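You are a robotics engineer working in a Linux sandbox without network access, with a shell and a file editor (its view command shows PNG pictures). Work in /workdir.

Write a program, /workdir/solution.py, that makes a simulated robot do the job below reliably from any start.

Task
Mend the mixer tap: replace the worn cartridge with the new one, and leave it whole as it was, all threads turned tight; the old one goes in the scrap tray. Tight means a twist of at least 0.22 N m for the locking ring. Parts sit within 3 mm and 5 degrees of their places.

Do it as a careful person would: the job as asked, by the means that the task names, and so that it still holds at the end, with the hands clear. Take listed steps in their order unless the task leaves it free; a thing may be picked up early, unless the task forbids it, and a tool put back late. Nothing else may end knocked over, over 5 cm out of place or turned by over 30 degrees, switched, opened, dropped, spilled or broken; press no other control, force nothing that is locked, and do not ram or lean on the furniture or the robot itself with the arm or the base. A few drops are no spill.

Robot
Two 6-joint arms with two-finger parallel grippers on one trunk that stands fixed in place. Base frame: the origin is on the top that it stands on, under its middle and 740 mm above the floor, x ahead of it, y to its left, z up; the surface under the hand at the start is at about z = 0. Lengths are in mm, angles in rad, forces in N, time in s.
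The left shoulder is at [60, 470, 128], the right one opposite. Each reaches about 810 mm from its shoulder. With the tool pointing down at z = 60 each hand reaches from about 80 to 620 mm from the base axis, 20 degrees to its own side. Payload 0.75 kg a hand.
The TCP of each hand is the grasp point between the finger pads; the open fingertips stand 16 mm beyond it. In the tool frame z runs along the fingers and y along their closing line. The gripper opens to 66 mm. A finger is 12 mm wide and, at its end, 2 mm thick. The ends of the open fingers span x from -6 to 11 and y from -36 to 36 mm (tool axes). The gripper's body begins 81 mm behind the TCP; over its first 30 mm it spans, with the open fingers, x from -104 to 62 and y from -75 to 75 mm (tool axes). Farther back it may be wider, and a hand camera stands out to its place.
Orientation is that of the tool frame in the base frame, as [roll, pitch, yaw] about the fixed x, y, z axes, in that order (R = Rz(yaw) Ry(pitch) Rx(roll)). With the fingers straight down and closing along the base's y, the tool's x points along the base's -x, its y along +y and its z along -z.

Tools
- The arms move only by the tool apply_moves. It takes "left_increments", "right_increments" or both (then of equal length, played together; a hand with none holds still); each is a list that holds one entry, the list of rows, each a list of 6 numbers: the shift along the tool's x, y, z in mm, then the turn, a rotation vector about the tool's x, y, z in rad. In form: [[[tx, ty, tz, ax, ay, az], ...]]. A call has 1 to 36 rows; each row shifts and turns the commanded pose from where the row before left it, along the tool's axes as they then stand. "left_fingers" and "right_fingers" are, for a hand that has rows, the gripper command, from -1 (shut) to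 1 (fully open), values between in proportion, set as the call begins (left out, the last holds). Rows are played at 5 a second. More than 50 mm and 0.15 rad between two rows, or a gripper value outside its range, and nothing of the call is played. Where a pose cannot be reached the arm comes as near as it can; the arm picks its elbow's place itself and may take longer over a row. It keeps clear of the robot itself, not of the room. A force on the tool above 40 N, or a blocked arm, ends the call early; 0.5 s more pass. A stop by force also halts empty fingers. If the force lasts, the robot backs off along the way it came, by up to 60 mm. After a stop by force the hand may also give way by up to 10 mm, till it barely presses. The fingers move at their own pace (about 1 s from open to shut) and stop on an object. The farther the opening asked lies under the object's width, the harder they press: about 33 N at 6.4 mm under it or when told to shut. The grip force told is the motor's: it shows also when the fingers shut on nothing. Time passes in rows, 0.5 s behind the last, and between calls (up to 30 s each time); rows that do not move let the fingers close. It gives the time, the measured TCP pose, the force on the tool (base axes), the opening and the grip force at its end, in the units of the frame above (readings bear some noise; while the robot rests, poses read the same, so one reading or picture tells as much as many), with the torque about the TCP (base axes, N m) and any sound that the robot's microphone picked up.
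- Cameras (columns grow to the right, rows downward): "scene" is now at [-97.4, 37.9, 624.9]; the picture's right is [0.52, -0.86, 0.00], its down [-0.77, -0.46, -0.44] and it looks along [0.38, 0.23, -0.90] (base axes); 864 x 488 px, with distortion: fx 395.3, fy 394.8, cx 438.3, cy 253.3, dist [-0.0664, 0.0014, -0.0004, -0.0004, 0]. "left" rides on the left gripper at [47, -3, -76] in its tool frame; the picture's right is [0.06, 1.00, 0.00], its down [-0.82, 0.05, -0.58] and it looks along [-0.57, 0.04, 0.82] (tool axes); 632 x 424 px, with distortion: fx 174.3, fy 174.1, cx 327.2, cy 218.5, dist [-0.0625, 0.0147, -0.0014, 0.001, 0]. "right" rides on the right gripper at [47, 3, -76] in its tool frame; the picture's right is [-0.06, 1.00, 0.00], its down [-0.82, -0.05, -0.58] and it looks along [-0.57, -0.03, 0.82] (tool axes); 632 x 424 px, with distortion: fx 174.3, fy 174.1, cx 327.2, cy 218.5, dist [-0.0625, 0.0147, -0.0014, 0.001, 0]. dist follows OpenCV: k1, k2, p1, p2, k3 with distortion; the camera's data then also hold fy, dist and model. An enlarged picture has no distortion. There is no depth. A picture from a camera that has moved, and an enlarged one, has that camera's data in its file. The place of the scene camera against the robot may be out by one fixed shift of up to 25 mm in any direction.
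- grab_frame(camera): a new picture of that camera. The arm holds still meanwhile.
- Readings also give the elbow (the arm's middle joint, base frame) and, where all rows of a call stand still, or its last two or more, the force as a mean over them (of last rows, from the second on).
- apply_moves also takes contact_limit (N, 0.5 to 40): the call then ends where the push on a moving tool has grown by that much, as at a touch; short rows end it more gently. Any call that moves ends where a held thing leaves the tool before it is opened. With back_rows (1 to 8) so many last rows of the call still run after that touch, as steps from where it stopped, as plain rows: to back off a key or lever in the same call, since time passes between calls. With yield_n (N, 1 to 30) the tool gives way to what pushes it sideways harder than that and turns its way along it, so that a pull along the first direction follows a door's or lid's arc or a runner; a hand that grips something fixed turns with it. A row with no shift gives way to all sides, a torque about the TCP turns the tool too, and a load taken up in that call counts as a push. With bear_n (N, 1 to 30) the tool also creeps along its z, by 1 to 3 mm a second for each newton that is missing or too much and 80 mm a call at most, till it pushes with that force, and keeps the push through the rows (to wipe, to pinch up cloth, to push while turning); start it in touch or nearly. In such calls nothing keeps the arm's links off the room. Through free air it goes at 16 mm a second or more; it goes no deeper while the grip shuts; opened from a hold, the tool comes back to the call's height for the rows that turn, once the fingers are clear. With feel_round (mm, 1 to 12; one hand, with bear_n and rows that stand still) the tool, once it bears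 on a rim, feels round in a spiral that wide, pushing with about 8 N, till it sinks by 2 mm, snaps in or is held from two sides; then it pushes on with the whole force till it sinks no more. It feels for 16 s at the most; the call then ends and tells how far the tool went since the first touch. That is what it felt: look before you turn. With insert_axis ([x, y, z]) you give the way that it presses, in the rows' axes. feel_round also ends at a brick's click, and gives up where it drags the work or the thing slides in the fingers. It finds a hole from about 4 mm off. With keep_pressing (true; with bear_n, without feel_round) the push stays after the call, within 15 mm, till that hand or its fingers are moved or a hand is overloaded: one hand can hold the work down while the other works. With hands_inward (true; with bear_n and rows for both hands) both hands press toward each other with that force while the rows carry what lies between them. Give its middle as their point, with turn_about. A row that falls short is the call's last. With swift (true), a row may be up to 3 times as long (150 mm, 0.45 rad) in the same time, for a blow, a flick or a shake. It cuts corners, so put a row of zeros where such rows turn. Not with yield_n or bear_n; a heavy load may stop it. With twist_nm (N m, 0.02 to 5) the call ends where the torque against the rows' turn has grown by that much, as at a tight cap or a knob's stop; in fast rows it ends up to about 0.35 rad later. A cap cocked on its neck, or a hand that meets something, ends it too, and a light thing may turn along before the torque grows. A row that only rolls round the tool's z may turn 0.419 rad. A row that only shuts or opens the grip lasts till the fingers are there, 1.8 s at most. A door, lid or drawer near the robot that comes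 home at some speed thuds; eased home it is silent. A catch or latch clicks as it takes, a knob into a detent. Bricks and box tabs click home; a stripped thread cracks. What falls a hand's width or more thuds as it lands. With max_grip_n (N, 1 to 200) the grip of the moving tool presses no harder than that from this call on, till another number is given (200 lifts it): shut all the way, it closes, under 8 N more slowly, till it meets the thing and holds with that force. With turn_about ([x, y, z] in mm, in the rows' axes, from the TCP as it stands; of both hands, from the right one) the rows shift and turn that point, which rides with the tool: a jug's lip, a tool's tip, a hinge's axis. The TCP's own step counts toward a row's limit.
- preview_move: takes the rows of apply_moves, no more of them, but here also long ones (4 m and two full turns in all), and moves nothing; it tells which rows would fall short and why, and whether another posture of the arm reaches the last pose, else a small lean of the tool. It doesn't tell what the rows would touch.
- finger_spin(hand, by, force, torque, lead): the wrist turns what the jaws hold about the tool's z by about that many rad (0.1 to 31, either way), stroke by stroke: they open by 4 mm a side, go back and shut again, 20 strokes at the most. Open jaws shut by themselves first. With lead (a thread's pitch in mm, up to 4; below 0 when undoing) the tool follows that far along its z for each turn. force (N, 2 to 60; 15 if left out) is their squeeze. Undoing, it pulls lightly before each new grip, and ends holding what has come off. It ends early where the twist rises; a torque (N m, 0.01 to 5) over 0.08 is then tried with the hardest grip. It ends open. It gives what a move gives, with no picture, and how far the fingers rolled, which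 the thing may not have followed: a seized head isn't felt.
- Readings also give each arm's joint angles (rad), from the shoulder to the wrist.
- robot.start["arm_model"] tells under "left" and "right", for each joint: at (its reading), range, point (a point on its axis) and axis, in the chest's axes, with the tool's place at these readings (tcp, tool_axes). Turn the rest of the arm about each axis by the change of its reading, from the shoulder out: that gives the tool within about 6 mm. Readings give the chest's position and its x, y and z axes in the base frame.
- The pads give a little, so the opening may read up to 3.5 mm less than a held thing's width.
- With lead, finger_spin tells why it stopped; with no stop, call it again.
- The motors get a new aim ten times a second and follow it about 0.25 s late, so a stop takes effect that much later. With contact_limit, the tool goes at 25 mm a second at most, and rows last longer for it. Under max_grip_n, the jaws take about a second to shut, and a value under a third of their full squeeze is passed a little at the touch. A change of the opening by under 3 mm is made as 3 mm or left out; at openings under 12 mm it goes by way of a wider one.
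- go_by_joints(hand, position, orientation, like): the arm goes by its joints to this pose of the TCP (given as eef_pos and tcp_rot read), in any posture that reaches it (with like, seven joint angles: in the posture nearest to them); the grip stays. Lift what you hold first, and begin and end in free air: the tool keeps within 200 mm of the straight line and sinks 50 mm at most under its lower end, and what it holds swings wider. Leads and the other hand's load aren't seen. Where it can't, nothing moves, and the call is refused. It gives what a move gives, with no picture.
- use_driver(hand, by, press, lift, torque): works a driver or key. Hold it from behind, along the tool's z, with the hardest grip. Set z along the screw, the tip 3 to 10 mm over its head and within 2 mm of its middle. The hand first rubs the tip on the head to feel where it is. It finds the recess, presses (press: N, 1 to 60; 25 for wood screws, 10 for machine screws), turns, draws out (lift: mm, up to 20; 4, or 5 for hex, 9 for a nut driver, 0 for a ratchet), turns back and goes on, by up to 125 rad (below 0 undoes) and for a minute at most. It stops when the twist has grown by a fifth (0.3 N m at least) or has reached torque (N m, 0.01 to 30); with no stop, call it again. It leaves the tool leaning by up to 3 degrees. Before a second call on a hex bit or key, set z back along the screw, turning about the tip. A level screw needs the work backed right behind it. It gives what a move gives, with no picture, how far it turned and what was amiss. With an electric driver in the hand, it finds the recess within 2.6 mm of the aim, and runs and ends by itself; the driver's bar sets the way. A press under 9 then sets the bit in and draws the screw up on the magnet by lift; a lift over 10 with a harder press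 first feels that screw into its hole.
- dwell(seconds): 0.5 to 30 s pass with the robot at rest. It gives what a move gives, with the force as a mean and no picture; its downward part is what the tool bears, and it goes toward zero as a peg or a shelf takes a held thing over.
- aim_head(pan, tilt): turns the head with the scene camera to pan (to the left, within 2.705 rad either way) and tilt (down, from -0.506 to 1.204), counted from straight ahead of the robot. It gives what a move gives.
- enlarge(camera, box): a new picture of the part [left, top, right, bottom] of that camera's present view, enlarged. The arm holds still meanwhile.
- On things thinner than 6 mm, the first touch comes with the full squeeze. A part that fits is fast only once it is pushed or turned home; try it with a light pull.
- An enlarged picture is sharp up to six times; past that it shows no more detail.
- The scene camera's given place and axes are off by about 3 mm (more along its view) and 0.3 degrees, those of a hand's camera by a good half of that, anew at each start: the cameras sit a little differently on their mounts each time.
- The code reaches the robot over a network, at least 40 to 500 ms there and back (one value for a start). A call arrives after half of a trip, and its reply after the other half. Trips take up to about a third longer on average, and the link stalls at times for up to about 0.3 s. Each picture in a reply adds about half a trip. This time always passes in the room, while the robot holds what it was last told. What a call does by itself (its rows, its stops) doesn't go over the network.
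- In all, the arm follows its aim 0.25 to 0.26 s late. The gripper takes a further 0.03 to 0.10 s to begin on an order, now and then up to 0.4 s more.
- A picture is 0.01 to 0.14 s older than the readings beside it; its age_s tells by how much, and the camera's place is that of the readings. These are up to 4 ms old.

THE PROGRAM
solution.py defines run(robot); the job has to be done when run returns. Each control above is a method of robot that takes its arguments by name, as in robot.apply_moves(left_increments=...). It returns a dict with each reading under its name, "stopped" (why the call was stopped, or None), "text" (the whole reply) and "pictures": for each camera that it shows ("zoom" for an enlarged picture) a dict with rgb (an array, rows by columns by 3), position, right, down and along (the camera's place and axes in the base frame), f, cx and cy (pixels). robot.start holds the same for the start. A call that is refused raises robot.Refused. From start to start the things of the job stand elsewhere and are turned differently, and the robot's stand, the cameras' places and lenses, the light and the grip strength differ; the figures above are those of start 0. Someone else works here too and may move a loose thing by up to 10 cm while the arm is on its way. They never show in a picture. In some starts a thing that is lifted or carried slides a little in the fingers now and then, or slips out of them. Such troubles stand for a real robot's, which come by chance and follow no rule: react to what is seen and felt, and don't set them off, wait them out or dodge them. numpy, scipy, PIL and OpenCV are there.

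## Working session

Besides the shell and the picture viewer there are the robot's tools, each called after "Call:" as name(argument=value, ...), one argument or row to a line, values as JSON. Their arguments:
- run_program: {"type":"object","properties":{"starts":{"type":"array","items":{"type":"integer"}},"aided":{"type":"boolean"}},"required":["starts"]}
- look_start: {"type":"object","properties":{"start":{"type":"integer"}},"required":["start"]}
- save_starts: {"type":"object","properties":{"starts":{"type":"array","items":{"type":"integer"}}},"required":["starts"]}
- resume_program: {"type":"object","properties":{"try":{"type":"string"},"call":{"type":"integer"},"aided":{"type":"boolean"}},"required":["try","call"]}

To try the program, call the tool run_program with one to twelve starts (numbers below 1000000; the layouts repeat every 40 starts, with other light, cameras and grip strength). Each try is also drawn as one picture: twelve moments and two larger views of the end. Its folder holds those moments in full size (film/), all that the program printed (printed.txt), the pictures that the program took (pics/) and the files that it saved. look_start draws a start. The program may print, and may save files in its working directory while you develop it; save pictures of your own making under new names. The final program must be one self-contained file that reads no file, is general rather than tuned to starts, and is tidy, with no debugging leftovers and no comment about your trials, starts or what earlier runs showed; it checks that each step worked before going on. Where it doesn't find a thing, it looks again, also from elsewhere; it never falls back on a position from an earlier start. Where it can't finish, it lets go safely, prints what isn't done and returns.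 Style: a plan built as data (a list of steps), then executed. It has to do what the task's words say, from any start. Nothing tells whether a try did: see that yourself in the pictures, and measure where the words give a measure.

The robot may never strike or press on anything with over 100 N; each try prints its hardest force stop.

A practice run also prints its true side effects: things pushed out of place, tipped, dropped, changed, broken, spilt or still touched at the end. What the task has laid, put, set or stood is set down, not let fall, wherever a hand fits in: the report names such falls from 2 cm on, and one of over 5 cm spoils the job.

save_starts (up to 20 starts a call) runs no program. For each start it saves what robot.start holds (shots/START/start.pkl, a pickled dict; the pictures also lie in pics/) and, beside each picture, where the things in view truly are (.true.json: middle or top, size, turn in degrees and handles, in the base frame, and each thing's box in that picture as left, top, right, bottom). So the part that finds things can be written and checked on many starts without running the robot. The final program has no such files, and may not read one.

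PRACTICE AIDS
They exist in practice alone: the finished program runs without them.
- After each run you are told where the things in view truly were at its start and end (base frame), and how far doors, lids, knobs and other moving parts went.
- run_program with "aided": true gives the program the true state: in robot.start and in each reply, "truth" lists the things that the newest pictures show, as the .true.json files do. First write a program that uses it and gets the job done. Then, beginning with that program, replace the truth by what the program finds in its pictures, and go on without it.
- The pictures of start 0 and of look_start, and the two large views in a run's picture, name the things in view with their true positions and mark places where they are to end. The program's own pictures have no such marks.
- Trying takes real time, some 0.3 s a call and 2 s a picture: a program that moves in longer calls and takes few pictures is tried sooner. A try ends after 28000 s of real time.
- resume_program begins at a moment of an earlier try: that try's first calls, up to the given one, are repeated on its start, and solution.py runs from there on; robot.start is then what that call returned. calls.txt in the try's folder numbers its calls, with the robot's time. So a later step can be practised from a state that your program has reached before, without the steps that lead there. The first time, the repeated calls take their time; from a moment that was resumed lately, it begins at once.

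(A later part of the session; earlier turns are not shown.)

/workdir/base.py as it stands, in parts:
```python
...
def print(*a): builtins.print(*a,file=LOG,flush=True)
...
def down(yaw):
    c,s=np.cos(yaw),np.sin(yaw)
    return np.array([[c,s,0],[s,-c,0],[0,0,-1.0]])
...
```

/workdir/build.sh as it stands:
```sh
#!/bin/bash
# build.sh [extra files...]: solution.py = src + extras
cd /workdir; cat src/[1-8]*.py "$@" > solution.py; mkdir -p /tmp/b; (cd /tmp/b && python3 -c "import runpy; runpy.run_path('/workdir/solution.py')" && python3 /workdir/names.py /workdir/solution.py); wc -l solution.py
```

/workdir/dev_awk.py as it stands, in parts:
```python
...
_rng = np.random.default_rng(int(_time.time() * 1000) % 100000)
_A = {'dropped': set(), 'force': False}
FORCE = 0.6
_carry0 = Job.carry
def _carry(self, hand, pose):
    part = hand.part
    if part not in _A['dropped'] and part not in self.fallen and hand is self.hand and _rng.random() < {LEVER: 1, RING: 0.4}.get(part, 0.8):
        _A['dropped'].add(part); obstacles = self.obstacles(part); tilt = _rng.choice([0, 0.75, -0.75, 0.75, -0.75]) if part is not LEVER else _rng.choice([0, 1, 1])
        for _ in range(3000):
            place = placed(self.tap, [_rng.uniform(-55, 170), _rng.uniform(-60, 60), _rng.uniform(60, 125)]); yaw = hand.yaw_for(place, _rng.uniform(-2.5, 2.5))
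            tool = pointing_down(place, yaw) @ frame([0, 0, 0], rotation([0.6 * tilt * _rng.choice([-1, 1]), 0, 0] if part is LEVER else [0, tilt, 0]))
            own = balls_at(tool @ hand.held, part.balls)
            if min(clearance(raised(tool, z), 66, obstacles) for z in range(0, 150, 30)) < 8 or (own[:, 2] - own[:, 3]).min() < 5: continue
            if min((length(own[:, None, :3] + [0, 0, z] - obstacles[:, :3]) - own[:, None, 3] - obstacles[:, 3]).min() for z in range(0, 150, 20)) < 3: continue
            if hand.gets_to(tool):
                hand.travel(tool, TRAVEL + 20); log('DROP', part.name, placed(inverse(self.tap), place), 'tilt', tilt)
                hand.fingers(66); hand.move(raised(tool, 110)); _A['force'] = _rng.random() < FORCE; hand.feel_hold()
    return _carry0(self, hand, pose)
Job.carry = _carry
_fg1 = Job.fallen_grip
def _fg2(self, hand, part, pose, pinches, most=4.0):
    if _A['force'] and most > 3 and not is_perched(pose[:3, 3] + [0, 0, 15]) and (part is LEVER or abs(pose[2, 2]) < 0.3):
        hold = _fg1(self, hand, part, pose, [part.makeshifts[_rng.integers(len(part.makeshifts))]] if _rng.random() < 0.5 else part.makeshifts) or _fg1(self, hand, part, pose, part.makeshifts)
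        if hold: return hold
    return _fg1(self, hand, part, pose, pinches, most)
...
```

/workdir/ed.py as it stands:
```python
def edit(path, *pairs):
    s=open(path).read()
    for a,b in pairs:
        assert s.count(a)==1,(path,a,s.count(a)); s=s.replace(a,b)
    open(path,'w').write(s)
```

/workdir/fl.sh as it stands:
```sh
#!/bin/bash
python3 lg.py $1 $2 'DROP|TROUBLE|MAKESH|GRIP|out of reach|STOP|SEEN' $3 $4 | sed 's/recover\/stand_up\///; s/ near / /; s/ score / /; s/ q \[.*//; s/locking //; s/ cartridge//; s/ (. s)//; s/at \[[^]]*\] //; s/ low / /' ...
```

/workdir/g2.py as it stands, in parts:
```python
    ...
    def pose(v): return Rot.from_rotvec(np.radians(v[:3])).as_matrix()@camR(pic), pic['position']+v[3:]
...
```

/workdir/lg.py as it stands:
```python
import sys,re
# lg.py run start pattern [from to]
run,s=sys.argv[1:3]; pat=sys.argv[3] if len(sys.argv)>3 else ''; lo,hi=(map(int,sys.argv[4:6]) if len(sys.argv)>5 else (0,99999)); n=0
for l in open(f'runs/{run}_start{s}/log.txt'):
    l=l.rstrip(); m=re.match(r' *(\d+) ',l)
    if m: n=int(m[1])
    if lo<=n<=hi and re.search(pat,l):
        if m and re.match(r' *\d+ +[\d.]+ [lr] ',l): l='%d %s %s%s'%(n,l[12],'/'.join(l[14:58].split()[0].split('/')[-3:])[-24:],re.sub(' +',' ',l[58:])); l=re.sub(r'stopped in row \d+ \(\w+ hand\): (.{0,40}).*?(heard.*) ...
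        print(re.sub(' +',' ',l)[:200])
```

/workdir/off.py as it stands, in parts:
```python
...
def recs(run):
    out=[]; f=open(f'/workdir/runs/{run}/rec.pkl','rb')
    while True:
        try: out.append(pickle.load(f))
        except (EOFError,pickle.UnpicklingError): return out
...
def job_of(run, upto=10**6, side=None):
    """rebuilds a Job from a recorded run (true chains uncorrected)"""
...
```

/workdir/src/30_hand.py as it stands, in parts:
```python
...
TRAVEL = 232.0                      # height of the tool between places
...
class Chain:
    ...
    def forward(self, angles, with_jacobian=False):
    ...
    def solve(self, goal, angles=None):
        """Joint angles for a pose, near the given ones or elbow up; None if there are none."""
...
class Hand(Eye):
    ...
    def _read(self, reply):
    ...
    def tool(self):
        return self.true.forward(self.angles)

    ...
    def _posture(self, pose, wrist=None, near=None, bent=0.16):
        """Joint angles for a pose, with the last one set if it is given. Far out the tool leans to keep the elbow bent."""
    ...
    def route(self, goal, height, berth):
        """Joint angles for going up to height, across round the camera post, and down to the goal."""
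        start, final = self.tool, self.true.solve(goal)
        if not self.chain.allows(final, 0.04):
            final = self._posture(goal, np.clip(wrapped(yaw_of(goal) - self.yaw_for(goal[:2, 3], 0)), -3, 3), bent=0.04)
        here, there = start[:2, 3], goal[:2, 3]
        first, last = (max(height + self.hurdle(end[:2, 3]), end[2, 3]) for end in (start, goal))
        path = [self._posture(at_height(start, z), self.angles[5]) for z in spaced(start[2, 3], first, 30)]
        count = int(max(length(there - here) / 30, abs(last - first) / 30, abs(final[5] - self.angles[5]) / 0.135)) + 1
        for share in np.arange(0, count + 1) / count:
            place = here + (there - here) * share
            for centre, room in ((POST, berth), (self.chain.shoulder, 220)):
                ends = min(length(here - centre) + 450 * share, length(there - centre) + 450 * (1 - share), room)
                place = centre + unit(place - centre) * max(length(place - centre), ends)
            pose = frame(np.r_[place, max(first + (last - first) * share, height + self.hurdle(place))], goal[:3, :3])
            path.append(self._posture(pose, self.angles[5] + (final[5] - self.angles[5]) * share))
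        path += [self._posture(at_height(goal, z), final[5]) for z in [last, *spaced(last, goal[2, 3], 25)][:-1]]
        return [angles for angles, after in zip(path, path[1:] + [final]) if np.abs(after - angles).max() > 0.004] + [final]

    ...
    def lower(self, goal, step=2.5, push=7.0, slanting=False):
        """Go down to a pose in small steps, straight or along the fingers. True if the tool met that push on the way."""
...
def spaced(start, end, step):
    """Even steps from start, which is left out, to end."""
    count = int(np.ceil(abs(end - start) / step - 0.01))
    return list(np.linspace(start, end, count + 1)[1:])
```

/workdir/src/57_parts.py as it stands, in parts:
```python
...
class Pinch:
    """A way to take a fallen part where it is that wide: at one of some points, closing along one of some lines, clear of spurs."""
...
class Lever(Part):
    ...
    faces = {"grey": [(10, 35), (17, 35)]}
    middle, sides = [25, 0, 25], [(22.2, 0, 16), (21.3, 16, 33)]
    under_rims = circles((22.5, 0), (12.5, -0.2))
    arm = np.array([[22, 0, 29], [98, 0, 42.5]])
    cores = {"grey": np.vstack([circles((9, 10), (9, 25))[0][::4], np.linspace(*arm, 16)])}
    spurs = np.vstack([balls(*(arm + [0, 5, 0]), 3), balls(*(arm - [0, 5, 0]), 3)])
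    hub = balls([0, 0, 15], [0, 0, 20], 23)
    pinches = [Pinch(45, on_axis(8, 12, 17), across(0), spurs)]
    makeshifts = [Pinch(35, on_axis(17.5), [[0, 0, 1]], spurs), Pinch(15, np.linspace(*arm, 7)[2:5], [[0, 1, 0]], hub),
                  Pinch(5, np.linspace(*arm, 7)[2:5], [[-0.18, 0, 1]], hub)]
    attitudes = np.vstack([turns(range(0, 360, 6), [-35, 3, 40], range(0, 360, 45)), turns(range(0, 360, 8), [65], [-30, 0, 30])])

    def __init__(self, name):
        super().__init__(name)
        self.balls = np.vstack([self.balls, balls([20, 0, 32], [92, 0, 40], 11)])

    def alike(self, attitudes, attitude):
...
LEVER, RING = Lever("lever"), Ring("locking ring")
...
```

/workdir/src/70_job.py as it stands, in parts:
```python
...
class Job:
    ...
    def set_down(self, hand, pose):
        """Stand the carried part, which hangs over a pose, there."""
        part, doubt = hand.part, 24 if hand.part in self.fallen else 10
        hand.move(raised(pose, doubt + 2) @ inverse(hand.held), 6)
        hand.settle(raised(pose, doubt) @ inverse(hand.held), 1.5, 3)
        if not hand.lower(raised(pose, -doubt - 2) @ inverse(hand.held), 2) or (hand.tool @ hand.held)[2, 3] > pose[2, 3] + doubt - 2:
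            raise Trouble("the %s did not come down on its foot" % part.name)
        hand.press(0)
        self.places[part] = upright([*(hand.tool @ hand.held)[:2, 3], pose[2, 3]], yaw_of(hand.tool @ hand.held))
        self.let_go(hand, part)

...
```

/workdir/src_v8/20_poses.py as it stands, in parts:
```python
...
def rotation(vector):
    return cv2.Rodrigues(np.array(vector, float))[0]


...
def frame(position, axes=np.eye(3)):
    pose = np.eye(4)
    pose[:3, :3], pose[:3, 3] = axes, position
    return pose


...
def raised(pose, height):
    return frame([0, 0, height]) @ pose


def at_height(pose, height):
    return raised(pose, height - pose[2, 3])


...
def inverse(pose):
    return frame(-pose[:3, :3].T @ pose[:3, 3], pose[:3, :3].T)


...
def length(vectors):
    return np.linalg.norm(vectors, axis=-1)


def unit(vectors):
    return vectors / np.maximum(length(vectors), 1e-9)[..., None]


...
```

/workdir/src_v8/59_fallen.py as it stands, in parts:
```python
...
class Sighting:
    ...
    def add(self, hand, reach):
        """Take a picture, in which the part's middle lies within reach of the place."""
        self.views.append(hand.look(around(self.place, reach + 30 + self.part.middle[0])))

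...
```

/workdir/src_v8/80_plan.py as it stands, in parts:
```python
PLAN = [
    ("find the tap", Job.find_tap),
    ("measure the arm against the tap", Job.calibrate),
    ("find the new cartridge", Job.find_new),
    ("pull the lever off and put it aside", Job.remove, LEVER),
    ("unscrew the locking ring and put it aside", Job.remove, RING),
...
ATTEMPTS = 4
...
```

View /workdir/v/a.png

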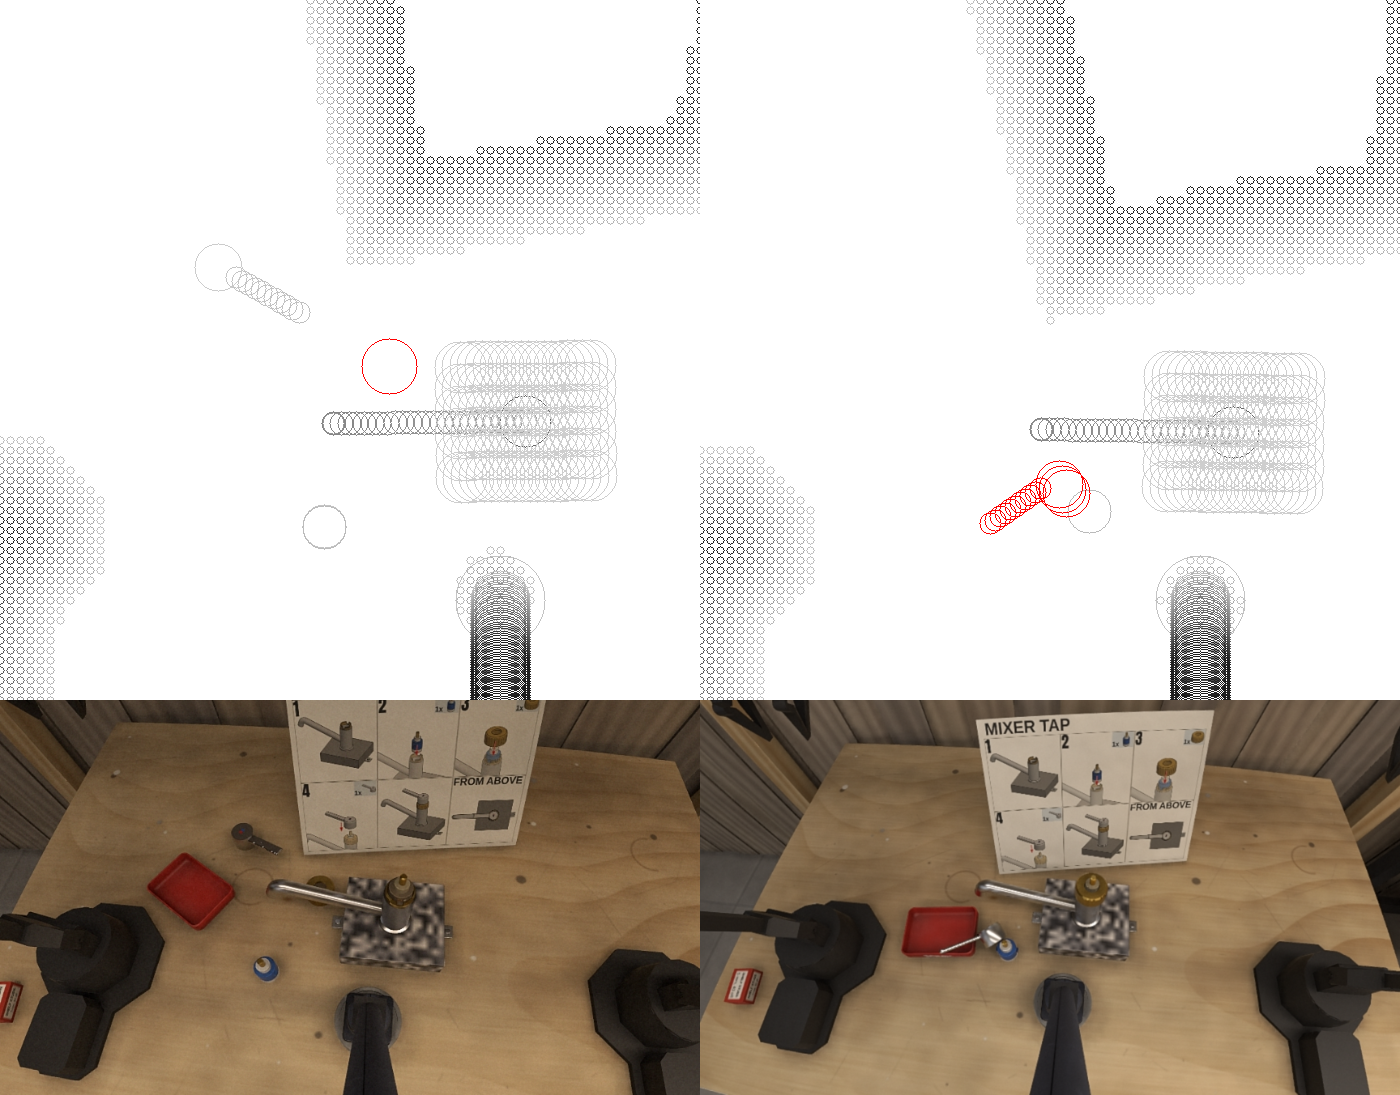

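```bash
cd /workdir && python3 - <<'E'
from ed import edit
edit('dev_awk.py',('FORCE = 0.6','FORCE = 1.0'),('{LEVER: 1, RING: 0.4}.get(part, 0.8)','{LEVER: 1, RING: 0}.get(part, 0.0)'),('else _rng.choice([0, 1, 1])','else 1.25'),
('[_rng.uniform(-55, 170), _rng.uniform(-60, 60), _rng.uniform(60, 125)]','[_rng.uniform(-70, 170), _rng.uniform(-60, 170), _rng.uniform(60, 105)]'),
("    return _carry0(self, hand, pose)","    return _carry0(self, hand, pose)\nPLAN[4:9] = [PLAN[8]]"))
E
./build.sh dev_tail.py dev_fall.py dev_awk.py | tail -1
```

```text
2390 solution.py
```

Call:
run_program(
  starts=[246,248,249,251,252,253,254,255],
  aided=true,
)

```text
start 246: the program ran to its end; ended at 97 s after 79 calls; force stops 0; side effects: none; picture: runs/041_start246/film.png
truly, at the start (base frame, mm): new cartridge middle [169.0, 197.0, 34.0], turned 134.0 degrees; locking ring middle [320.0, 20.0, 141.0], turned -90.0 degrees; tap lever middle [320.0, 58.0, 177.0], turned -90.0 degrees; tray top [310.0, 290.0, 4.0], turned -55.0 degrees; scrap tray middle [310.0, 290.0, 13.0], turned -55.0 degrees
truly, at the end (base frame, mm): new cartridge middle [169.0, 197.0, 34.0], turned 134.0 degrees; locking ring middle [320.0, 20.0, 141.0], turned -90.0 degrees; tap lever middle [206.0, -4.0, 23.0], turned 78.0 degrees; worn cartridge middle [320.0, 20.0, 146.0], turned -90.0 degrees; tray top [310.0, 290.0, 4.0], turned -55.0 degrees; scrap tray middle [310.0, 290.0, 13.0], turned -55.0 degrees
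Trouble: the lever slipped out.
Trouble: the left arm was stopped on its way (out of reach).
Trouble: the left arm was stopped on its way (out of reach).
Trouble: the left arm was stopped on its way (out of reach).
Trouble: the left arm was stopped on its way (out of reach).
Not done: pull the lever off and put it aside; push the lever on; take the hands away.
calls 79 clock 97.0 real 97 MB 237

start 248: the program ran to its end; ended at 527 s after 314 calls; force stops 1, the hardest at 40 N; side effects: none; picture: runs/041_start248/film.png
truly, at the start (base frame, mm): new cartridge middle [75.0, 299.0, 34.0], turned -66.0 degrees; locking ring middle [170.0, -30.0, 141.0], turned -90.0 degrees; tap lever middle [170.0, 8.0, 177.0], turned -90.0 degrees; tray top [54.0, 147.0, 4.0], turned -15.0 degrees; leaflet middle [383.0, 68.0, 133.0], turned -75.0 degrees; scrap tray middle [54.0, 147.0, 13.0], turned -15.0 degrees
truly, at the end (base frame, mm): new cartridge middle [75.0, 299.0, 34.0], turned -66.0 degrees; locking ring middle [170.0, -30.0, 141.0], turned -90.0 degrees; tap lever middle [170.0, 8.0, 177.0], turned -90.0 degrees; tray top [66.0, 146.0, 4.0], turned -18.0 degrees
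Trouble: the lever slipped out.
solution.py:2352: RuntimeWarning: invalid value encountered in arcsin
  if pinches is not part.pinches: log('%4d MAKESHIFT %s width %d at %s askew %.0f in tap %s' % (_G['n'], part.name, pinch.width, placed(tool, [0, 0, 6]).round(), np.degrees(np.arcsin(abs(tool[2, 1]))), placed(inverse(self.tap), pose[:3, 3]).round()))
The tap is mended.
calls 314 clock 526.3 real 537 MB 388

start 249: the program ran to its end; ended at 432 s after 305 calls; force stops 0; side effects: none; picture: runs/041_start249/film.png
truly, at the start (base frame, mm): new cartridge middle [60.0, 233.0, 34.0], turned -3.0 degrees; locking ring middle [170.0, -30.0, 141.0], turned -90.0 degrees; tap lever middle [170.0, 8.0, 177.0], turned -90.0 degrees; tray top [217.0, 315.0, 4.0], turned -71.0 degrees; scrap tray middle [217.0, 315.0, 13.0], turned -71.0 degrees
truly, at the end (base frame, mm): new cartridge middle [40.0, 237.0, 34.0], turned 3.0 degrees; locking ring middle [170.0, -30.0, 141.0], turned -90.0 degrees; tap lever middle [170.0, 8.0, 177.0], turned -89.0 degrees; tray top [217.0, 315.0, 4.0], turned -71.0 degrees; scrap tray middle [217.0, 315.0, 13.0], turned -71.0 degrees
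Trouble: the lever slipped out.
The tap is mended.
calls 305 clock 431.8 real 483 MB 374

start 251: the program ran to its end; ended at 225 s after 161 calls; force stops 0; side effects: none; picture: runs/041_start251/film.png
truly, at the start (base frame, mm): new cartridge middle [191.0, 366.0, 34.0], turned -80.0 degrees; locking ring middle [320.0, 20.0, 141.0], turned -90.0 degrees; tap lever middle [320.0, 58.0, 177.0], turned -90.0 degrees; tray top [326.0, 263.0, 4.0], turned -76.0 degrees; scrap tray middle [326.0, 263.0, 13.0], turned -76.0 degrees; leaflet middle [600.0, 130.0, 133.0], turned -81.0 degrees
truly, at the end (base frame, mm): new cartridge middle [191.0, 366.0, 34.0], turned -80.0 degrees; locking ring middle [320.0, 20.0, 141.0], turned -90.0 degrees; tap lever middle [320.0, 58.0, 177.0], turned -90.0 degrees; tray top [326.0, 263.0, 4.0], turned -76.0 degrees; scrap tray middle [326.0, 263.0, 13.0], turned -76.0 degrees; shelf stud box middle [110.0, 670.0, 14.0], turned -172.0 degrees
Trouble: the lever slipped out.
The tap is mended.
calls 161 clock 225.3 real 253 MB 337

start 252: the program ran to its end; ended at 285 s after 228 calls; force stops 0; side effects: none; picture: runs/041_start252/film.png
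truly, at the start (base frame, mm): new cartridge middle [163.0, 41.0, 34.0], turned 60.0 degrees; locking ring middle [80.0, 180.0, 141.0], turned 90.0 degrees; tap lever middle [80.0, 142.0, 177.0], turned 90.0 degrees; tray top [79.0, -175.0, 4.0], turned 92.0 degrees; shelf stud box middle [290.0, -470.0, 14.0], turned 8.0 degrees
truly, at the end (base frame, mm): new cartridge middle [163.0, 41.0, 34.0], turned 60.0 degrees; locking ring middle [80.0, 180.0, 141.0], turned 90.0 degrees; tap lever middle [80.0, 142.0, 177.0], turned 90.0 degrees; tray top [79.0, -175.0, 4.0], turned 92.0 degrees; shelf stud box middle [290.0, -470.0, 14.0], turned 8.0 degrees
Trouble: the lever slipped out.
The tap is mended.
calls 228 clock 284.9 real 320 MB 372

start 253: the program ran to its end; ended at 338 s after 271 calls; force stops 0; side effects: none; picture: runs/041_start253/film.png
truly, at the start (base frame, mm): new cartridge middle [61.0, 242.0, 34.0], turned -179.0 degrees; locking ring middle [170.0, -30.0, 141.0], turned -90.0 degrees; tap lever middle [170.0, 8.0, 177.0], turned -90.0 degrees; tray top [285.0, 341.0, 4.0], turned -73.0 degrees; scrap tray middle [285.0, 341.0, 13.0], turned -73.0 degrees
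truly, at the end (base frame, mm): new cartridge middle [60.0, 242.0, 34.0], turned -179.0 degrees; locking ring middle [170.0, -30.0, 141.0], turned -90.0 degrees; tap lever middle [170.0, 8.0, 177.0], turned -90.0 degrees; tray top [285.0, 341.0, 4.0], turned -73.0 degrees; scrap tray middle [285.0, 341.0, 13.0], turned -73.0 degrees
Trouble: the lever slipped out.
Trouble: the lever did not come down on its foot.
The tap is mended.
calls 271 clock 338.0 real 394 MB 371

start 254: the program ran to its end; ended at 201 s after 141 calls; force stops 0; side effects: none; picture: runs/041_start254/film.png
truly, at the start (base frame, mm): new cartridge middle [191.0, 91.0, 34.0], turned 134.0 degrees; locking ring middle [80.0, 180.0, 141.0], turned 90.0 degrees; tap lever middle [80.0, 142.0, 177.0], turned 90.0 degrees; tray top [189.0, -124.0, 4.0], turned 92.0 degrees; shelf stud box middle [290.0, -470.0, 14.0], turned 8.0 degrees
truly, at the end (base frame, mm): new cartridge middle [191.0, 91.0, 34.0], turned 134.0 degrees; locking ring middle [80.0, 180.0, 141.0], turned 90.0 degrees; tap lever middle [81.0, 142.0, 177.0], turned 91.0 degrees; tray top [189.0, -124.0, 4.0], turned 92.0 degrees; shelf stud box middle [290.0, -470.0, 14.0], turned 8.0 degrees
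Trouble: the lever slipped out.
The tap is mended.
calls 141 clock 200.6 real 225 MB 322

start 255: the program ran to its end; ended at 278 s after 196 calls; force stops 0; side effects: none; picture: runs/041_start255/film.png
truly, at the start (base frame, mm): new cartridge middle [165.0, 11.0, 34.0], turned 34.0 degrees; locking ring middle [80.0, 180.0, 141.0], turned 90.0 degrees; tap lever middle [80.0, 142.0, 177.0], turned 90.0 degrees; tray top [192.0, -138.0, 4.0], turned 87.0 degrees; shelf stud box middle [290.0, -470.0, 14.0], turned 8.0 degrees
truly, at the end (base frame, mm): new cartridge middle [165.0, 11.0, 34.0], turned 34.0 degrees; locking ring middle [80.0, 180.0, 141.0], turned 90.0 degrees; tap lever middle [80.0, 142.0, 177.0], turned 91.0 degrees; tray top [192.0, -138.0, 4.0], turned 87.0 degrees; shelf stud box middle [290.0, -470.0, 14.0], turned 8.0 degrees
Trouble: the lever slipped out.
Trouble: the lever cannot be brought to its seat in this grip.
The tap is mended.
calls 196 clock 277.6 real 318 MB 330
```

```bash
cd /workdir; for s in 248 249 251 252 253 254 255; do echo == $s; ./fl.sh 041 $s | grep -v "GRIP?" | head -24; done; echo == 246; python3 lg.py 041 246 '' 55 80
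```

```text
== 248
DROP lever [169.05 87.02 101.29] tilt 1.25
 75 TROUBLE remove/put_aside/feel_hold: the lever slipped out
 100 SEEN3 left lever [ 80. 175. 18.] 0.51 tilt 91 -0.9 err [ 9. -0. -14.] TRUE [ 69. 198. 36.] 90 (10 s)
 102 MAKESHIFT lever width 35 askew nan in tap [189. 70. 20.]
 102 GRIP slant 1 side 1 swing 90 lean 90 height 10.3
 105 SEEN4 left lever [ 74. 185. 18.] 0.53 tilt 91 -1.6 err [ 2. -7. -20.] TRUE [ 69. 198. 36.] 90
 179 SEEN3 left lever [-85. 214. 18.] 0.43 tilt 94 -1.0 err [ 3. -3. -1.] TRUE [-51. 219. 17.] 90
 179 GRIP slant 37 side 14 swing 60 lean 18 height 4.7
 182 SEEN4 left lever [-61. 216. 18.] 0.40 tilt 93 1.5 err [ 3. -2. 2.] TRUE [-51. 219. 17.] 90
 254 SEEN3 left lever [362. 457. 18.] 0.61 tilt 4 1.9 err [ 6. -1. 0.] TRUE [331. 454. 23.] 0
== 249
DROP lever [165.37 85.58 85.35] tilt 1.25
 65 TROUBLE remove/put_aside/feel_hold: the lever slipped out
 90 SEEN3 left lever [ 70. 170. 18.] 0.41 tilt 89 1.5 err [ 6. -2. 4.] TRUE [ 76. 194. 17.] 90 (12 s)
 90 NO GRIP makeshift [ 86. 148. 22.] most 4.0 (0.0 s)
   ...1 more
 92 GRIP slant 31 side 8 swing 60 lean 18 height 6.1
 96 SEEN4 left lever [ 74. 181. 18.] 0.41 tilt 94 -2.6 err [ 3. -6. 0.] TRUE [ 76. 194. 17.] 90
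 168 SEEN3 left lever [-66. 224. 18.] 0.41 tilt 93 -0.6 err [ 6. -5. 3.] TRUE [-45. 240. 17.] 90
 168 GRIP slant 35 side 8 swing 60 lean 18 height 7.5
 171 SEEN4 left lever [-48. 226. 18.] 0.40 tilt 90 -1.3 err [ 1. -5. -1.] TRUE [-45. 240. 17.] 90
 237 SEEN3 left lever [-153. 131. 18.] 0.63 tilt 6 -2.8 err [ 7. -2. -5.] TRUE [-169. 133. 23.] 0
== 251
DROP lever [ 82.79 119.94 80.81] tilt 1.25
 78 TROUBLE remove/put_aside/feel_hold: the lever slipped out
 99 SEEN3 left lever [225. 122. 18.] 0.56 tilt 1 -1.9 err [ 1. 0. -1.] TRUE [220. 156. 23.] 0 (11 s)
== 252
DROP lever [ 29.87 108.02 62.48] tilt 1.25
 63 TROUBLE remove/put_aside/feel_hold: the lever slipped out
 86 SEEN3 left lever [196. 107. 18.] 0.62 tilt 8 0.7 err [ 1. 4. -1.] TRUE [205. 97. 23.] 0
 88 MAKESHIFT lever width 15 askew 0 in tap [ 44. 112. 3.]
 88 GRIP slant 5 side 5 swing 8 lean 0 height 17.6
 91 SEEN4 left lever [199. 111. 18.] 0.63 tilt 3 -0.9 err [-0. -0. -2.] TRUE [205. 97. 23.] 0 (10 s)
 170 SEEN3 left lever [264. 224. 18.] 0.64 tilt 5 -3.0 err [-0. 4. -5.] TRUE [277. 211. 23.] 0
== 253
DROP lever [147.29 91.55 78.38] tilt 1.25
 84 TROUBLE remove/put_aside/feel_hold: the lever slipped out
 109 SEEN3 left lever [129. 146. 18.] 0.56 tilt 1 0.8 err [-3. -2. 1.] TRUE [123. 173. 23.] 0 (12 s)
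 109 NO GRIP makeshift [130. 134. 1.] most 4.0 (0.0 s)
 111 MAKESHIFT lever width 15 askew 0 in tap [159. 53. 1.]
 111 GRIP slant 14 side 1 swing 14 lean 0 height 23.8
 114 SEEN4 left lever [123. 158. 18.] 0.55 tilt 1 -1.4 err [-4. -3. -1.] TRUE [123. 173. 23.] 0
 170 TROUBLE remove/stand_up/turn_over/put_aside/set_down: the lever did not come down on its foot
 210 SEEN3 left lever [313. 204. 18.] 0.59 tilt 2 -3.5 err [-3. 2. -3.] TRUE [309. 168. 23.] 0
== 254
DROP lever [-59.68 156.33 69.95] tilt 1.25
 64 TROUBLE remove/put_aside/feel_hold: the lever slipped out
 89 SEEN3 left lever [235. 224. 18.] 0.66 tilt 0 -1.4 err [ 0. -1. -2.] TRUE [253. 203. 23.] 0 (12 s)
== 255
DROP lever [166.52 169.35 103.01] tilt 1.25
 62 TROUBLE remove/put_aside/feel_hold: the lever slipped out
 85 SEEN3 left lever [240. -29. 18.] 0.54 tilt 4 5.7 err [-1. -1. 5.] TRUE [268. -31. 23.] 0 (11 s)
 118 TROUBLE fit_lever/bring_over: the lever cannot be brought to its seat in this grip
== 246
 56 picture scene remove/put_aside/parking/survey
 58 picture scene remove/put_aside/parking/survey
60 l put_aside/travel/follow p 209.0 41.7 69.6 tilt42.8 q6-2.94 F 0.2 -3.2 3.2 tw-0.12 w 43.1
DROP lever [ 22.09 104.03 69.96] tilt 1.25
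61 l remove/put_aside/fingers p 208.6 42.2 68.4 tilt42.6 q6-2.94 F -1.0 -7.0 -4.3 tw 0.05 w 65.9
62 l put_aside/move/follow p 208.3 42.6 114.1 tilt43.0 q6-3.07 F 0.7 1.4 -7.7 tw 0.03 w 65.9 out of reach
63 l feel_hold/holds/fingers p 208.6 41.6 124.4 tilt43.8 q6-3.06 F -0.3 -9.1 -2.9 tw-0.04 w 0.0
 63 TROUBLE remove/put_aside/feel_hold: the lever slipped out
64 l free_hands/holds/fingers p 208.5 41.7 132.3 tilt44.3 q6-3.05 F -0.5 -7.0 -4.5 tw-0.04 w 0.0
65 l free_hands/press p 208.2 40.9 142.0 tilt44.8 q6-3.05 F -0.4-13.3 -0.4 tw-0.05 w 0.0
66 l free_hands/fingers p 207.9 40.8 151.9 tilt45.6 q6-3.05 F -1.2-11.7 -2.1 tw-0.03 w 20.0
67 l free_hands/move/follow p 155.4 70.4 221.5 tilt47.2 q6-3.07 F 1.2 0.5 -7.5 tw 0.03 w 20.0
 preview: left hand would fall short: row 2 (row 2: joint 6 at its end (1 is at the shoulder); short by 16.0 mm and 0.925 rad; another posture of the arm reaches the last pose)
 preview: left hand would fall short: row 2 (row 2: joint 6 at its end (1 is at the shoulder); short by 16.0 mm and 0.925 rad; another posture of the arm reaches the last pose)
70 l finish/withdraw/follow p 153.5 75.7 255.9 tilt44.5 q6-3.06 F 0.1 2.6 -7.2 tw 0.02 w 20.0 out of reach
 70 TROUBLE remove/stand_up/sightings/likely_places/finish/withdraw: the left arm was stopped on its way (out of reach)
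 preview: left hand would fall short: row 1 (row 1: joint 6 at its end (1 is at the shoulder); short by 6.0 mm and 0.873 rad; another posture of the arm reaches the last pose)
 preview: left hand would fall short: row 1 (row 1: joint 6 at its end (1 is at the shoulder); short by 6.0 mm and 0.873 rad; another posture of the arm reaches the last pose)
73 l finish/withdraw/follow p 151.9 78.0 261.1 tilt42.1 q6-3.06 F 0.5 9.6 -6.9 tw 0.01 w 20.0 out of reach
 73 TROUBLE remove/stand_up/sightings/likely_places/finish/withdraw: the left arm was stopped on its way (out of reach)
 preview: left hand would fall short: row 1 (row 1: joint 6 at its end (1 is at the shoulder); short by 6.0 mm and 0.785 rad; another posture of the arm reaches the last pose)
 preview: left hand would fall short: row 1 (row 1: joint 6 at its end (1 is at the shoulder); short by 6.0 mm and 0.785 rad; another posture of the arm reaches the last pose)
76 l finish/withdraw/follow p 150.2 78.3 261.1 tilt37.9 q6-3.06 F 0.4 11.4 -7.5 tw-0.00 w 20.0 out of reach
 76 TROUBLE remove/stand_up/sightings/likely_places/finish/withdraw: the left arm was stopped on its way (out of reach)
 preview: left hand would fall short: row 1 (row 1: joint 6 at its end (1 is at the shoulder); short by 5.0 mm and 0.716 rad; another posture of the arm reaches the last pose)
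 preview: left hand would fall short: row 1 (row 1: joint 6 at its end (1 is at the shoulder); short by 5.0 mm and 0.716 rad; another posture of the arm reaches the last pose)
79 l finish/withdraw/follow p 149.6 79.2 260.4 tilt34.9 q6-3.06 F 1.0 11.2 -6.9 tw-0.04 w 20.0 out of reach
 79 TROUBLE finish/withdraw: the left arm was stopped on its way (out of reach)
```

```bash
cd /workdir && cat > t11.py <<'E'
from mc import *
R=recs('041_start246'); job=job_of('041_start246',58); h=job.hand
print(h.chain.low,h.chain.high)
for n in (60,62,66,67,70,73):
    h._read(R[n][2]); print(n,R[n][0],h.angles)
h._read(R[67][2]); h.command=h.reading
for q in h.route(h.home,TRAVEL+10,170)[:8]: print(q, h.true.forward(q)[:3,3])
print(h.true.solve(h.tool))
E
python3 t11.py
```

```text
[-3.05 -1.82  0.33 -3.05  0.3  -3.05] [3.05 1.22 3.11 3.05 2.15 3.05]
60 apply_moves [ 1.51  0.3   1.93 -1.03  0.84 -2.94]
62 apply_moves [ 1.51  0.21  1.89 -0.95  0.92 -3.07]
66 apply_moves [ 1.51  0.12  1.9  -0.96  0.9  -3.05]
67 apply_moves [ 1.67 -0.06  1.89 -0.9   1.11 -3.07]
70 apply_moves [ 1.66 -0.1   1.79 -0.8   1.19 -3.06]
73 apply_moves [ 1.65 -0.1   1.75 -0.75  1.22 -3.06]
[ 1.67 -0.07  1.84 -0.88  1.14 -3.07] [160.4  68.1 242. ]
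[ 1.33  0.19  1.28  0.    1.67 -3.07] [160.26  68.13 242.  ]
[ 1.3   0.14  1.33  0.    1.67 -2.93] [166.06  83.5  245.5 ]
[ 1.28  0.1   1.38  0.    1.67 -2.8 ] [171.87  98.86 249.  ]
[ 1.25  0.06  1.42  0.    1.66 -2.66] [177.68 114.23 252.49]
[ 1.22  0.01  1.46  0.    1.67 -2.53] [183.49 129.59 255.99]
[ 1.19 -0.03  1.5   0.    1.67 -2.4 ] [189.31 144.95 259.5 ]
[ 1.16 -0.07  1.53  0.    1.68 -2.26] [195.13 160.31 263.  ]
[ 1.67 -0.06  1.89 -0.9   1.11 -3.07]
```

```bash
cd /workdir && python3 - <<'E'
from ed import edit
edit('src/30_hand.py',
('''        """Joint angles for going up to height, across round the camera post, and down to the goal."""
        start, final = self.tool, self.true.solve(goal)
''','''        """Joint angles for going up to height, taking the goal's slant, crossing round the camera post and going down."""
        start, wrist, final = self.tool, np.clip(self.angles[5], -3, 3), self.true.solve(goal)
'''),
('''        path = [self._posture(at_height(start, z), self.angles[5]) for z in spaced(start[2, 3], first, 30)]
        count = int(max(length(there - here) / 30, abs(last - first) / 30, abs(final[5] - self.angles[5]) / 0.135)) + 1
''','''        hinge, swing = unit(np.cross(start[:3, 2], goal[:3, 2])), np.arccos(min(start[:3, 2] @ goal[:3, 2], 1))
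        poses = [at_height(start, z) for z in spaced(start[2, 3], first, 30)]
        poses += [frame([*here, first], rotation(hinge * angle) @ start[:3, :3]) for angle in spaced(0, swing, 0.12)[:-1]]
        path = [self._posture(pose, wrist) for pose in poses]
        count = int(max(length(there - here) / 30, abs(last - first) / 30, abs(final[5] - wrist) / 0.135)) + 1
'''),
('self._posture(pose, self.angles[5] + (final[5] - self.angles[5]) * share)','self._posture(pose, wrist + (final[5] - wrist) * share)'))
E
python3 t11.py | tail -10; python3 lg.py 041 253 '' 114 196 | grep -v "lower/nudge\|settle/nudge" | cut -c1-170;  python3 lg.py 041 253 'lower/nudge' 160 185 | cut -c1-150 | tail -22
```

```text
73 apply_moves [ 1.65 -0.1   1.75 -0.75  1.22 -3.06]
[ 1.67 -0.07  1.84 -0.88  1.14 -3.  ] [160.39  68.1  241.99]
[ 1.63 -0.06  1.78 -0.74  1.17 -3.  ] [160.38  68.09 241.99]
[ 1.59 -0.04  1.71 -0.61  1.21 -3.  ] [160.37  68.09 241.99]
[ 1.54 -0.02  1.64 -0.48  1.27 -3.  ] [160.36  68.09 241.98]
[ 1.5   0.01  1.57 -0.37  1.33 -3.  ] [160.36  68.09 241.99]
[ 1.45  0.05  1.5  -0.27  1.41 -3.  ] [160.35  68.08 241.99]
[ 1.41  0.09  1.42 -0.17  1.49 -3.  ] [160.35  68.08 241.99]
[ 1.37  0.14  1.35 -0.08  1.58 -3.  ] [160.34  68.08 242.  ]
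[ 1.67 -0.06  1.89 -0.9   1.11 -3.07]
 114 picture left remove/stand_up/turn_over/close_in/add
 114 SEEN4 left lever near [123. 158. 18.] score 0.55 at [129. 133. -1.] tilt 1 low -1.4 err [-4. -3. -1.] TRUE [123. 173. 23.] 0 (8 s)
115 l and_up/turn_over/fingers p 111.0 207.7 96.9 tilt13.5 q6 0.10 F 0.2 3.8 -5.6 tw 0.08 w 44.8
116 l turn_over/move/follow p 111.3 201.2 85.8 tilt14.2 q6 0.10 F 1.3 -0.9 6.5 tw-0.03 w 44.8
131 l stand_up/turn_over/press p 114.4 191.3 42.1 tilt13.7 q6 0.11 F 1.1 -0.7 -3.1 tw-0.07 w 44.8
132 l feel_hold/holds/fingers p 114.3 191.3 42.1 tilt13.6 q6 0.11 F 0.0 -2.1 0.5 tw 0.04 w 17.2
133 l turn_over/move/follow p 114.8 192.0 50.7 tilt13.2 q6 0.10 F 0.5 -0.3 -11.3 tw 0.03 w 17.2
134 l turn_over/move/follow p 108.1 203.4 96.6 tilt13.1 q6 0.09 F -1.1 -0.2 -9.7 tw 0.01 w 17.2
 136 picture scene remove/stand_up/turn_over/put_aside/parking/survey
 138 picture scene remove/stand_up/turn_over/put_aside/parking/survey
 140 picture scene remove/stand_up/turn_over/put_aside/parking/survey
141 l carry/travel/follow p 343.4 227.2 77.0 tilt14.3 q6-2.01 F 2.1 -2.4 5.2 tw 0.04 w 17.2
 142 picture left remove/stand_up/turn_over/put_aside/carry/check_hold
 142 MATCH remove/stand_up/turn_over/put_aside/carry/check_hold lever share 0.89 at [302.2 189.1 29.3] off [ 4.5 -1.5 -5.2] turn [-0.2 -3.9 -1.9] held [-42.6 0.2 60. ] (0
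143 l set_down/move/follow p 341.3 229.0 71.1 tilt17.8 q6-2.04 F 1.0 -1.7 3.7 tw 0.03 w 17.2
 170 TROUBLE remove/stand_up/turn_over/put_aside/set_down: the lever did not come down on its foot
171 l free_hands/holds/fingers p 341.2 231.6 18.5 tilt17.8 q6-2.10 F 7.6 -1.2 8.2 tw-0.00 w 17.2
172 l free_hands/move/follow p 353.3 243.6 70.6 tilt18.0 q6-2.07 F -0.9 -0.2 -9.1 tw 0.01 w 17.2
 174 picture scene free_hands/put_aside/parking/survey
 176 picture scene free_hands/put_aside/parking/survey
 178 picture scene free_hands/put_aside/parking/survey
180 l carry/travel/follow p 299.7 130.9 70.5 tilt18.7 q6 2.60 F 1.2 -2.5 2.8 tw 0.07 w 17.2
 181 picture left free_hands/put_aside/carry/check_hold
 181 MATCH free_hands/put_aside/carry/check_hold lever share 0.21 none (0.1 s)
182 l feel_hold/holds/fingers p 299.4 131.2 69.5 tilt18.9 q6 2.59 F -2.0 3.1 -1.5 tw-0.02 w 17.2
 183 picture left free_hands/put_aside/carry/check_hold
 183 MATCH free_hands/put_aside/carry/check_hold lever share 0.22 none (0.2 s)
184 l feel_hold/holds/fingers p 299.8 130.8 69.5 tilt18.8 q6 2.59 F -0.7 1.1 -2.3 tw 0.00 w 17.2
185 l set_down/move/follow p 301.4 129.9 69.0 tilt18.2 q6 2.59 F -0.6 -1.9 -1.2 tw 0.05 w 17.2
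188 l put_aside/set_down/press p 300.6 130.7 63.3 tilt18.6 q6 2.60 F 0.7 -0.8 -4.0 tw-0.01 w 0.0
189 l set_down/let_go/fingers p 300.4 131.2 63.7 tilt18.7 q6 2.60 F 2.8 -3.0 -1.6 tw-0.00 w 64.4
190 l let_go/move/follow p 299.7 115.6 109.6 tilt18.9 q6 2.58 F -3.8 7.3 -5.4 tw-0.02 w 64.4
191 l free_hands/press p 299.7 115.6 110.0 tilt18.9 q6 2.58 F 1.4 -1.6 -3.1 tw-0.00 w 64.4
192 l free_hands/fingers p 299.6 115.6 110.1 tilt18.9 q6 2.58 F 1.8 -1.1 -3.6 tw-0.02 w 64.4
193 l free_hands/move/follow p 300.5 75.6 228.7 tilt15.7 q6 2.55 F 0.0 0.9 -5.8 tw-0.02 w 64.4
195 l finish/withdraw/follow p 299.5 437.8 325.8 tilt 0.9 q6 0.08 F 0.1 -0.6 -8.3 tw-0.04 w 64.4
160 l set_down/lower/nudge p 342.4 231.5 40.4 tilt17.6 q6-2.08 F 4.9 -0.8 9.7 tw-0.07 w 17.2
161 l set_down/lower/nudge p 342.9 231.3 39.4 tilt17.4 q6-2.07 F -7.3 6.3 5.2 tw 0.03 w 17.2
162 l set_down/lower/nudge p 343.1 231.7 37.5 tilt17.4 q6-2.08 F 6.2 1.8 10.8 tw 0.01 w 17.2
163 l set_down/lower/nudge p 341.0 230.6 35.0 tilt17.7 q6-2.08 F 3.5 0.7 7.4 tw 0.02 w 17.2
164 l set_down/lower/nudge p 341.1 230.6 31.6 tilt18.1 q6-2.08 F 0.8 -0.6 7.3 tw 0.05 w 17.2
165 l set_down/lower/nudge p 341.7 231.9 28.5 tilt17.8 q6-2.09 F 6.4 -2.5 7.2 tw-0.05 w 17.2
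166 l set_down/lower/nudge p 341.6 231.6 27.4 tilt17.5 q6-2.08 F -9.1 8.1 3.0 tw-0.02 w 17.2
167 l set_down/lower/nudge p 342.1 231.5 25.8 tilt17.4 q6-2.09 F -8.7 6.7 5.9 tw 0.04 w 17.2
168 l set_down/lower/nudge p 341.0 231.1 22.2 tilt17.7 q6-2.09 F 5.0 0.0 7.7 tw 0.02 w 17.2
169 l set_down/lower/nudge p 341.1 231.6 19.9 tilt17.8 q6-2.10 F 3.3 0.2 7.3 tw 0.02 w 17.2
170 l set_down/lower/nudge p 341.2 231.6 18.6 tilt17.8 q6-2.10 F 0.7 0.7 10.1 tw 0.05 w 17.2
```

```bash
cd /workdir && python3 - <<'E'
from ed import edit
edit('src/70_job.py',
('''        if not hand.lower(raised(pose, -doubt - 2) @ inverse(hand.held), 2) or (hand.tool @ hand.held)[2, 3] > pose[2, 3] + doubt - 2:
''','''        swings = length(inverse(hand.held)[:2, 3]) > 30         # held by its arm, the lever gives way and no touch is felt
        landed = hand.lower(raised(pose, -4 if swings else -doubt - 2) @ inverse(hand.held), 2) or swings
        if not landed or (hand.tool @ hand.held)[2, 3] > pose[2, 3] + doubt - 2:
'''))
edit('src/57_parts.py',('Pinch(15, np','Pinch(18, np'))
edit('dev_fall.py',('np.arcsin(abs(tool[2, 1]))','np.arcsin(min(1, abs(tool[2, 1])))'))
edit('dev_awk.py',("_A['dropped'].add(part); obstacles","_A['n'] = _A.get('n', 0) + 1; (_A['n'] > 2) and _A['dropped'].add(part); obstacles"),
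("_rng.uniform(-60, 170), _rng.uniform(60, 105)]","_rng.uniform(-60, 170), _rng.uniform(85, 125)]"),
("(part is LEVER or abs(pose[2, 2]) < 0.3):","(abs(pose[2, 2]) < 0.3):"),
("[part.makeshifts[_rng.integers(len(part.makeshifts))]] if _rng.random() < 0.5 else part.makeshifts)","part.makeshifts[2:])"),
("        if hold: return hold","        if hold: _A['dropped'].add(part); return hold"),
("PLAN[4:9] = [PLAN[8]]","PLAN[4:9] = [PLAN[8]]; ATTEMPTS = 6"))
E
./build.sh dev_tail.py dev_fall.py dev_awk.py | tail -1
```

```text
2395 solution.py
```

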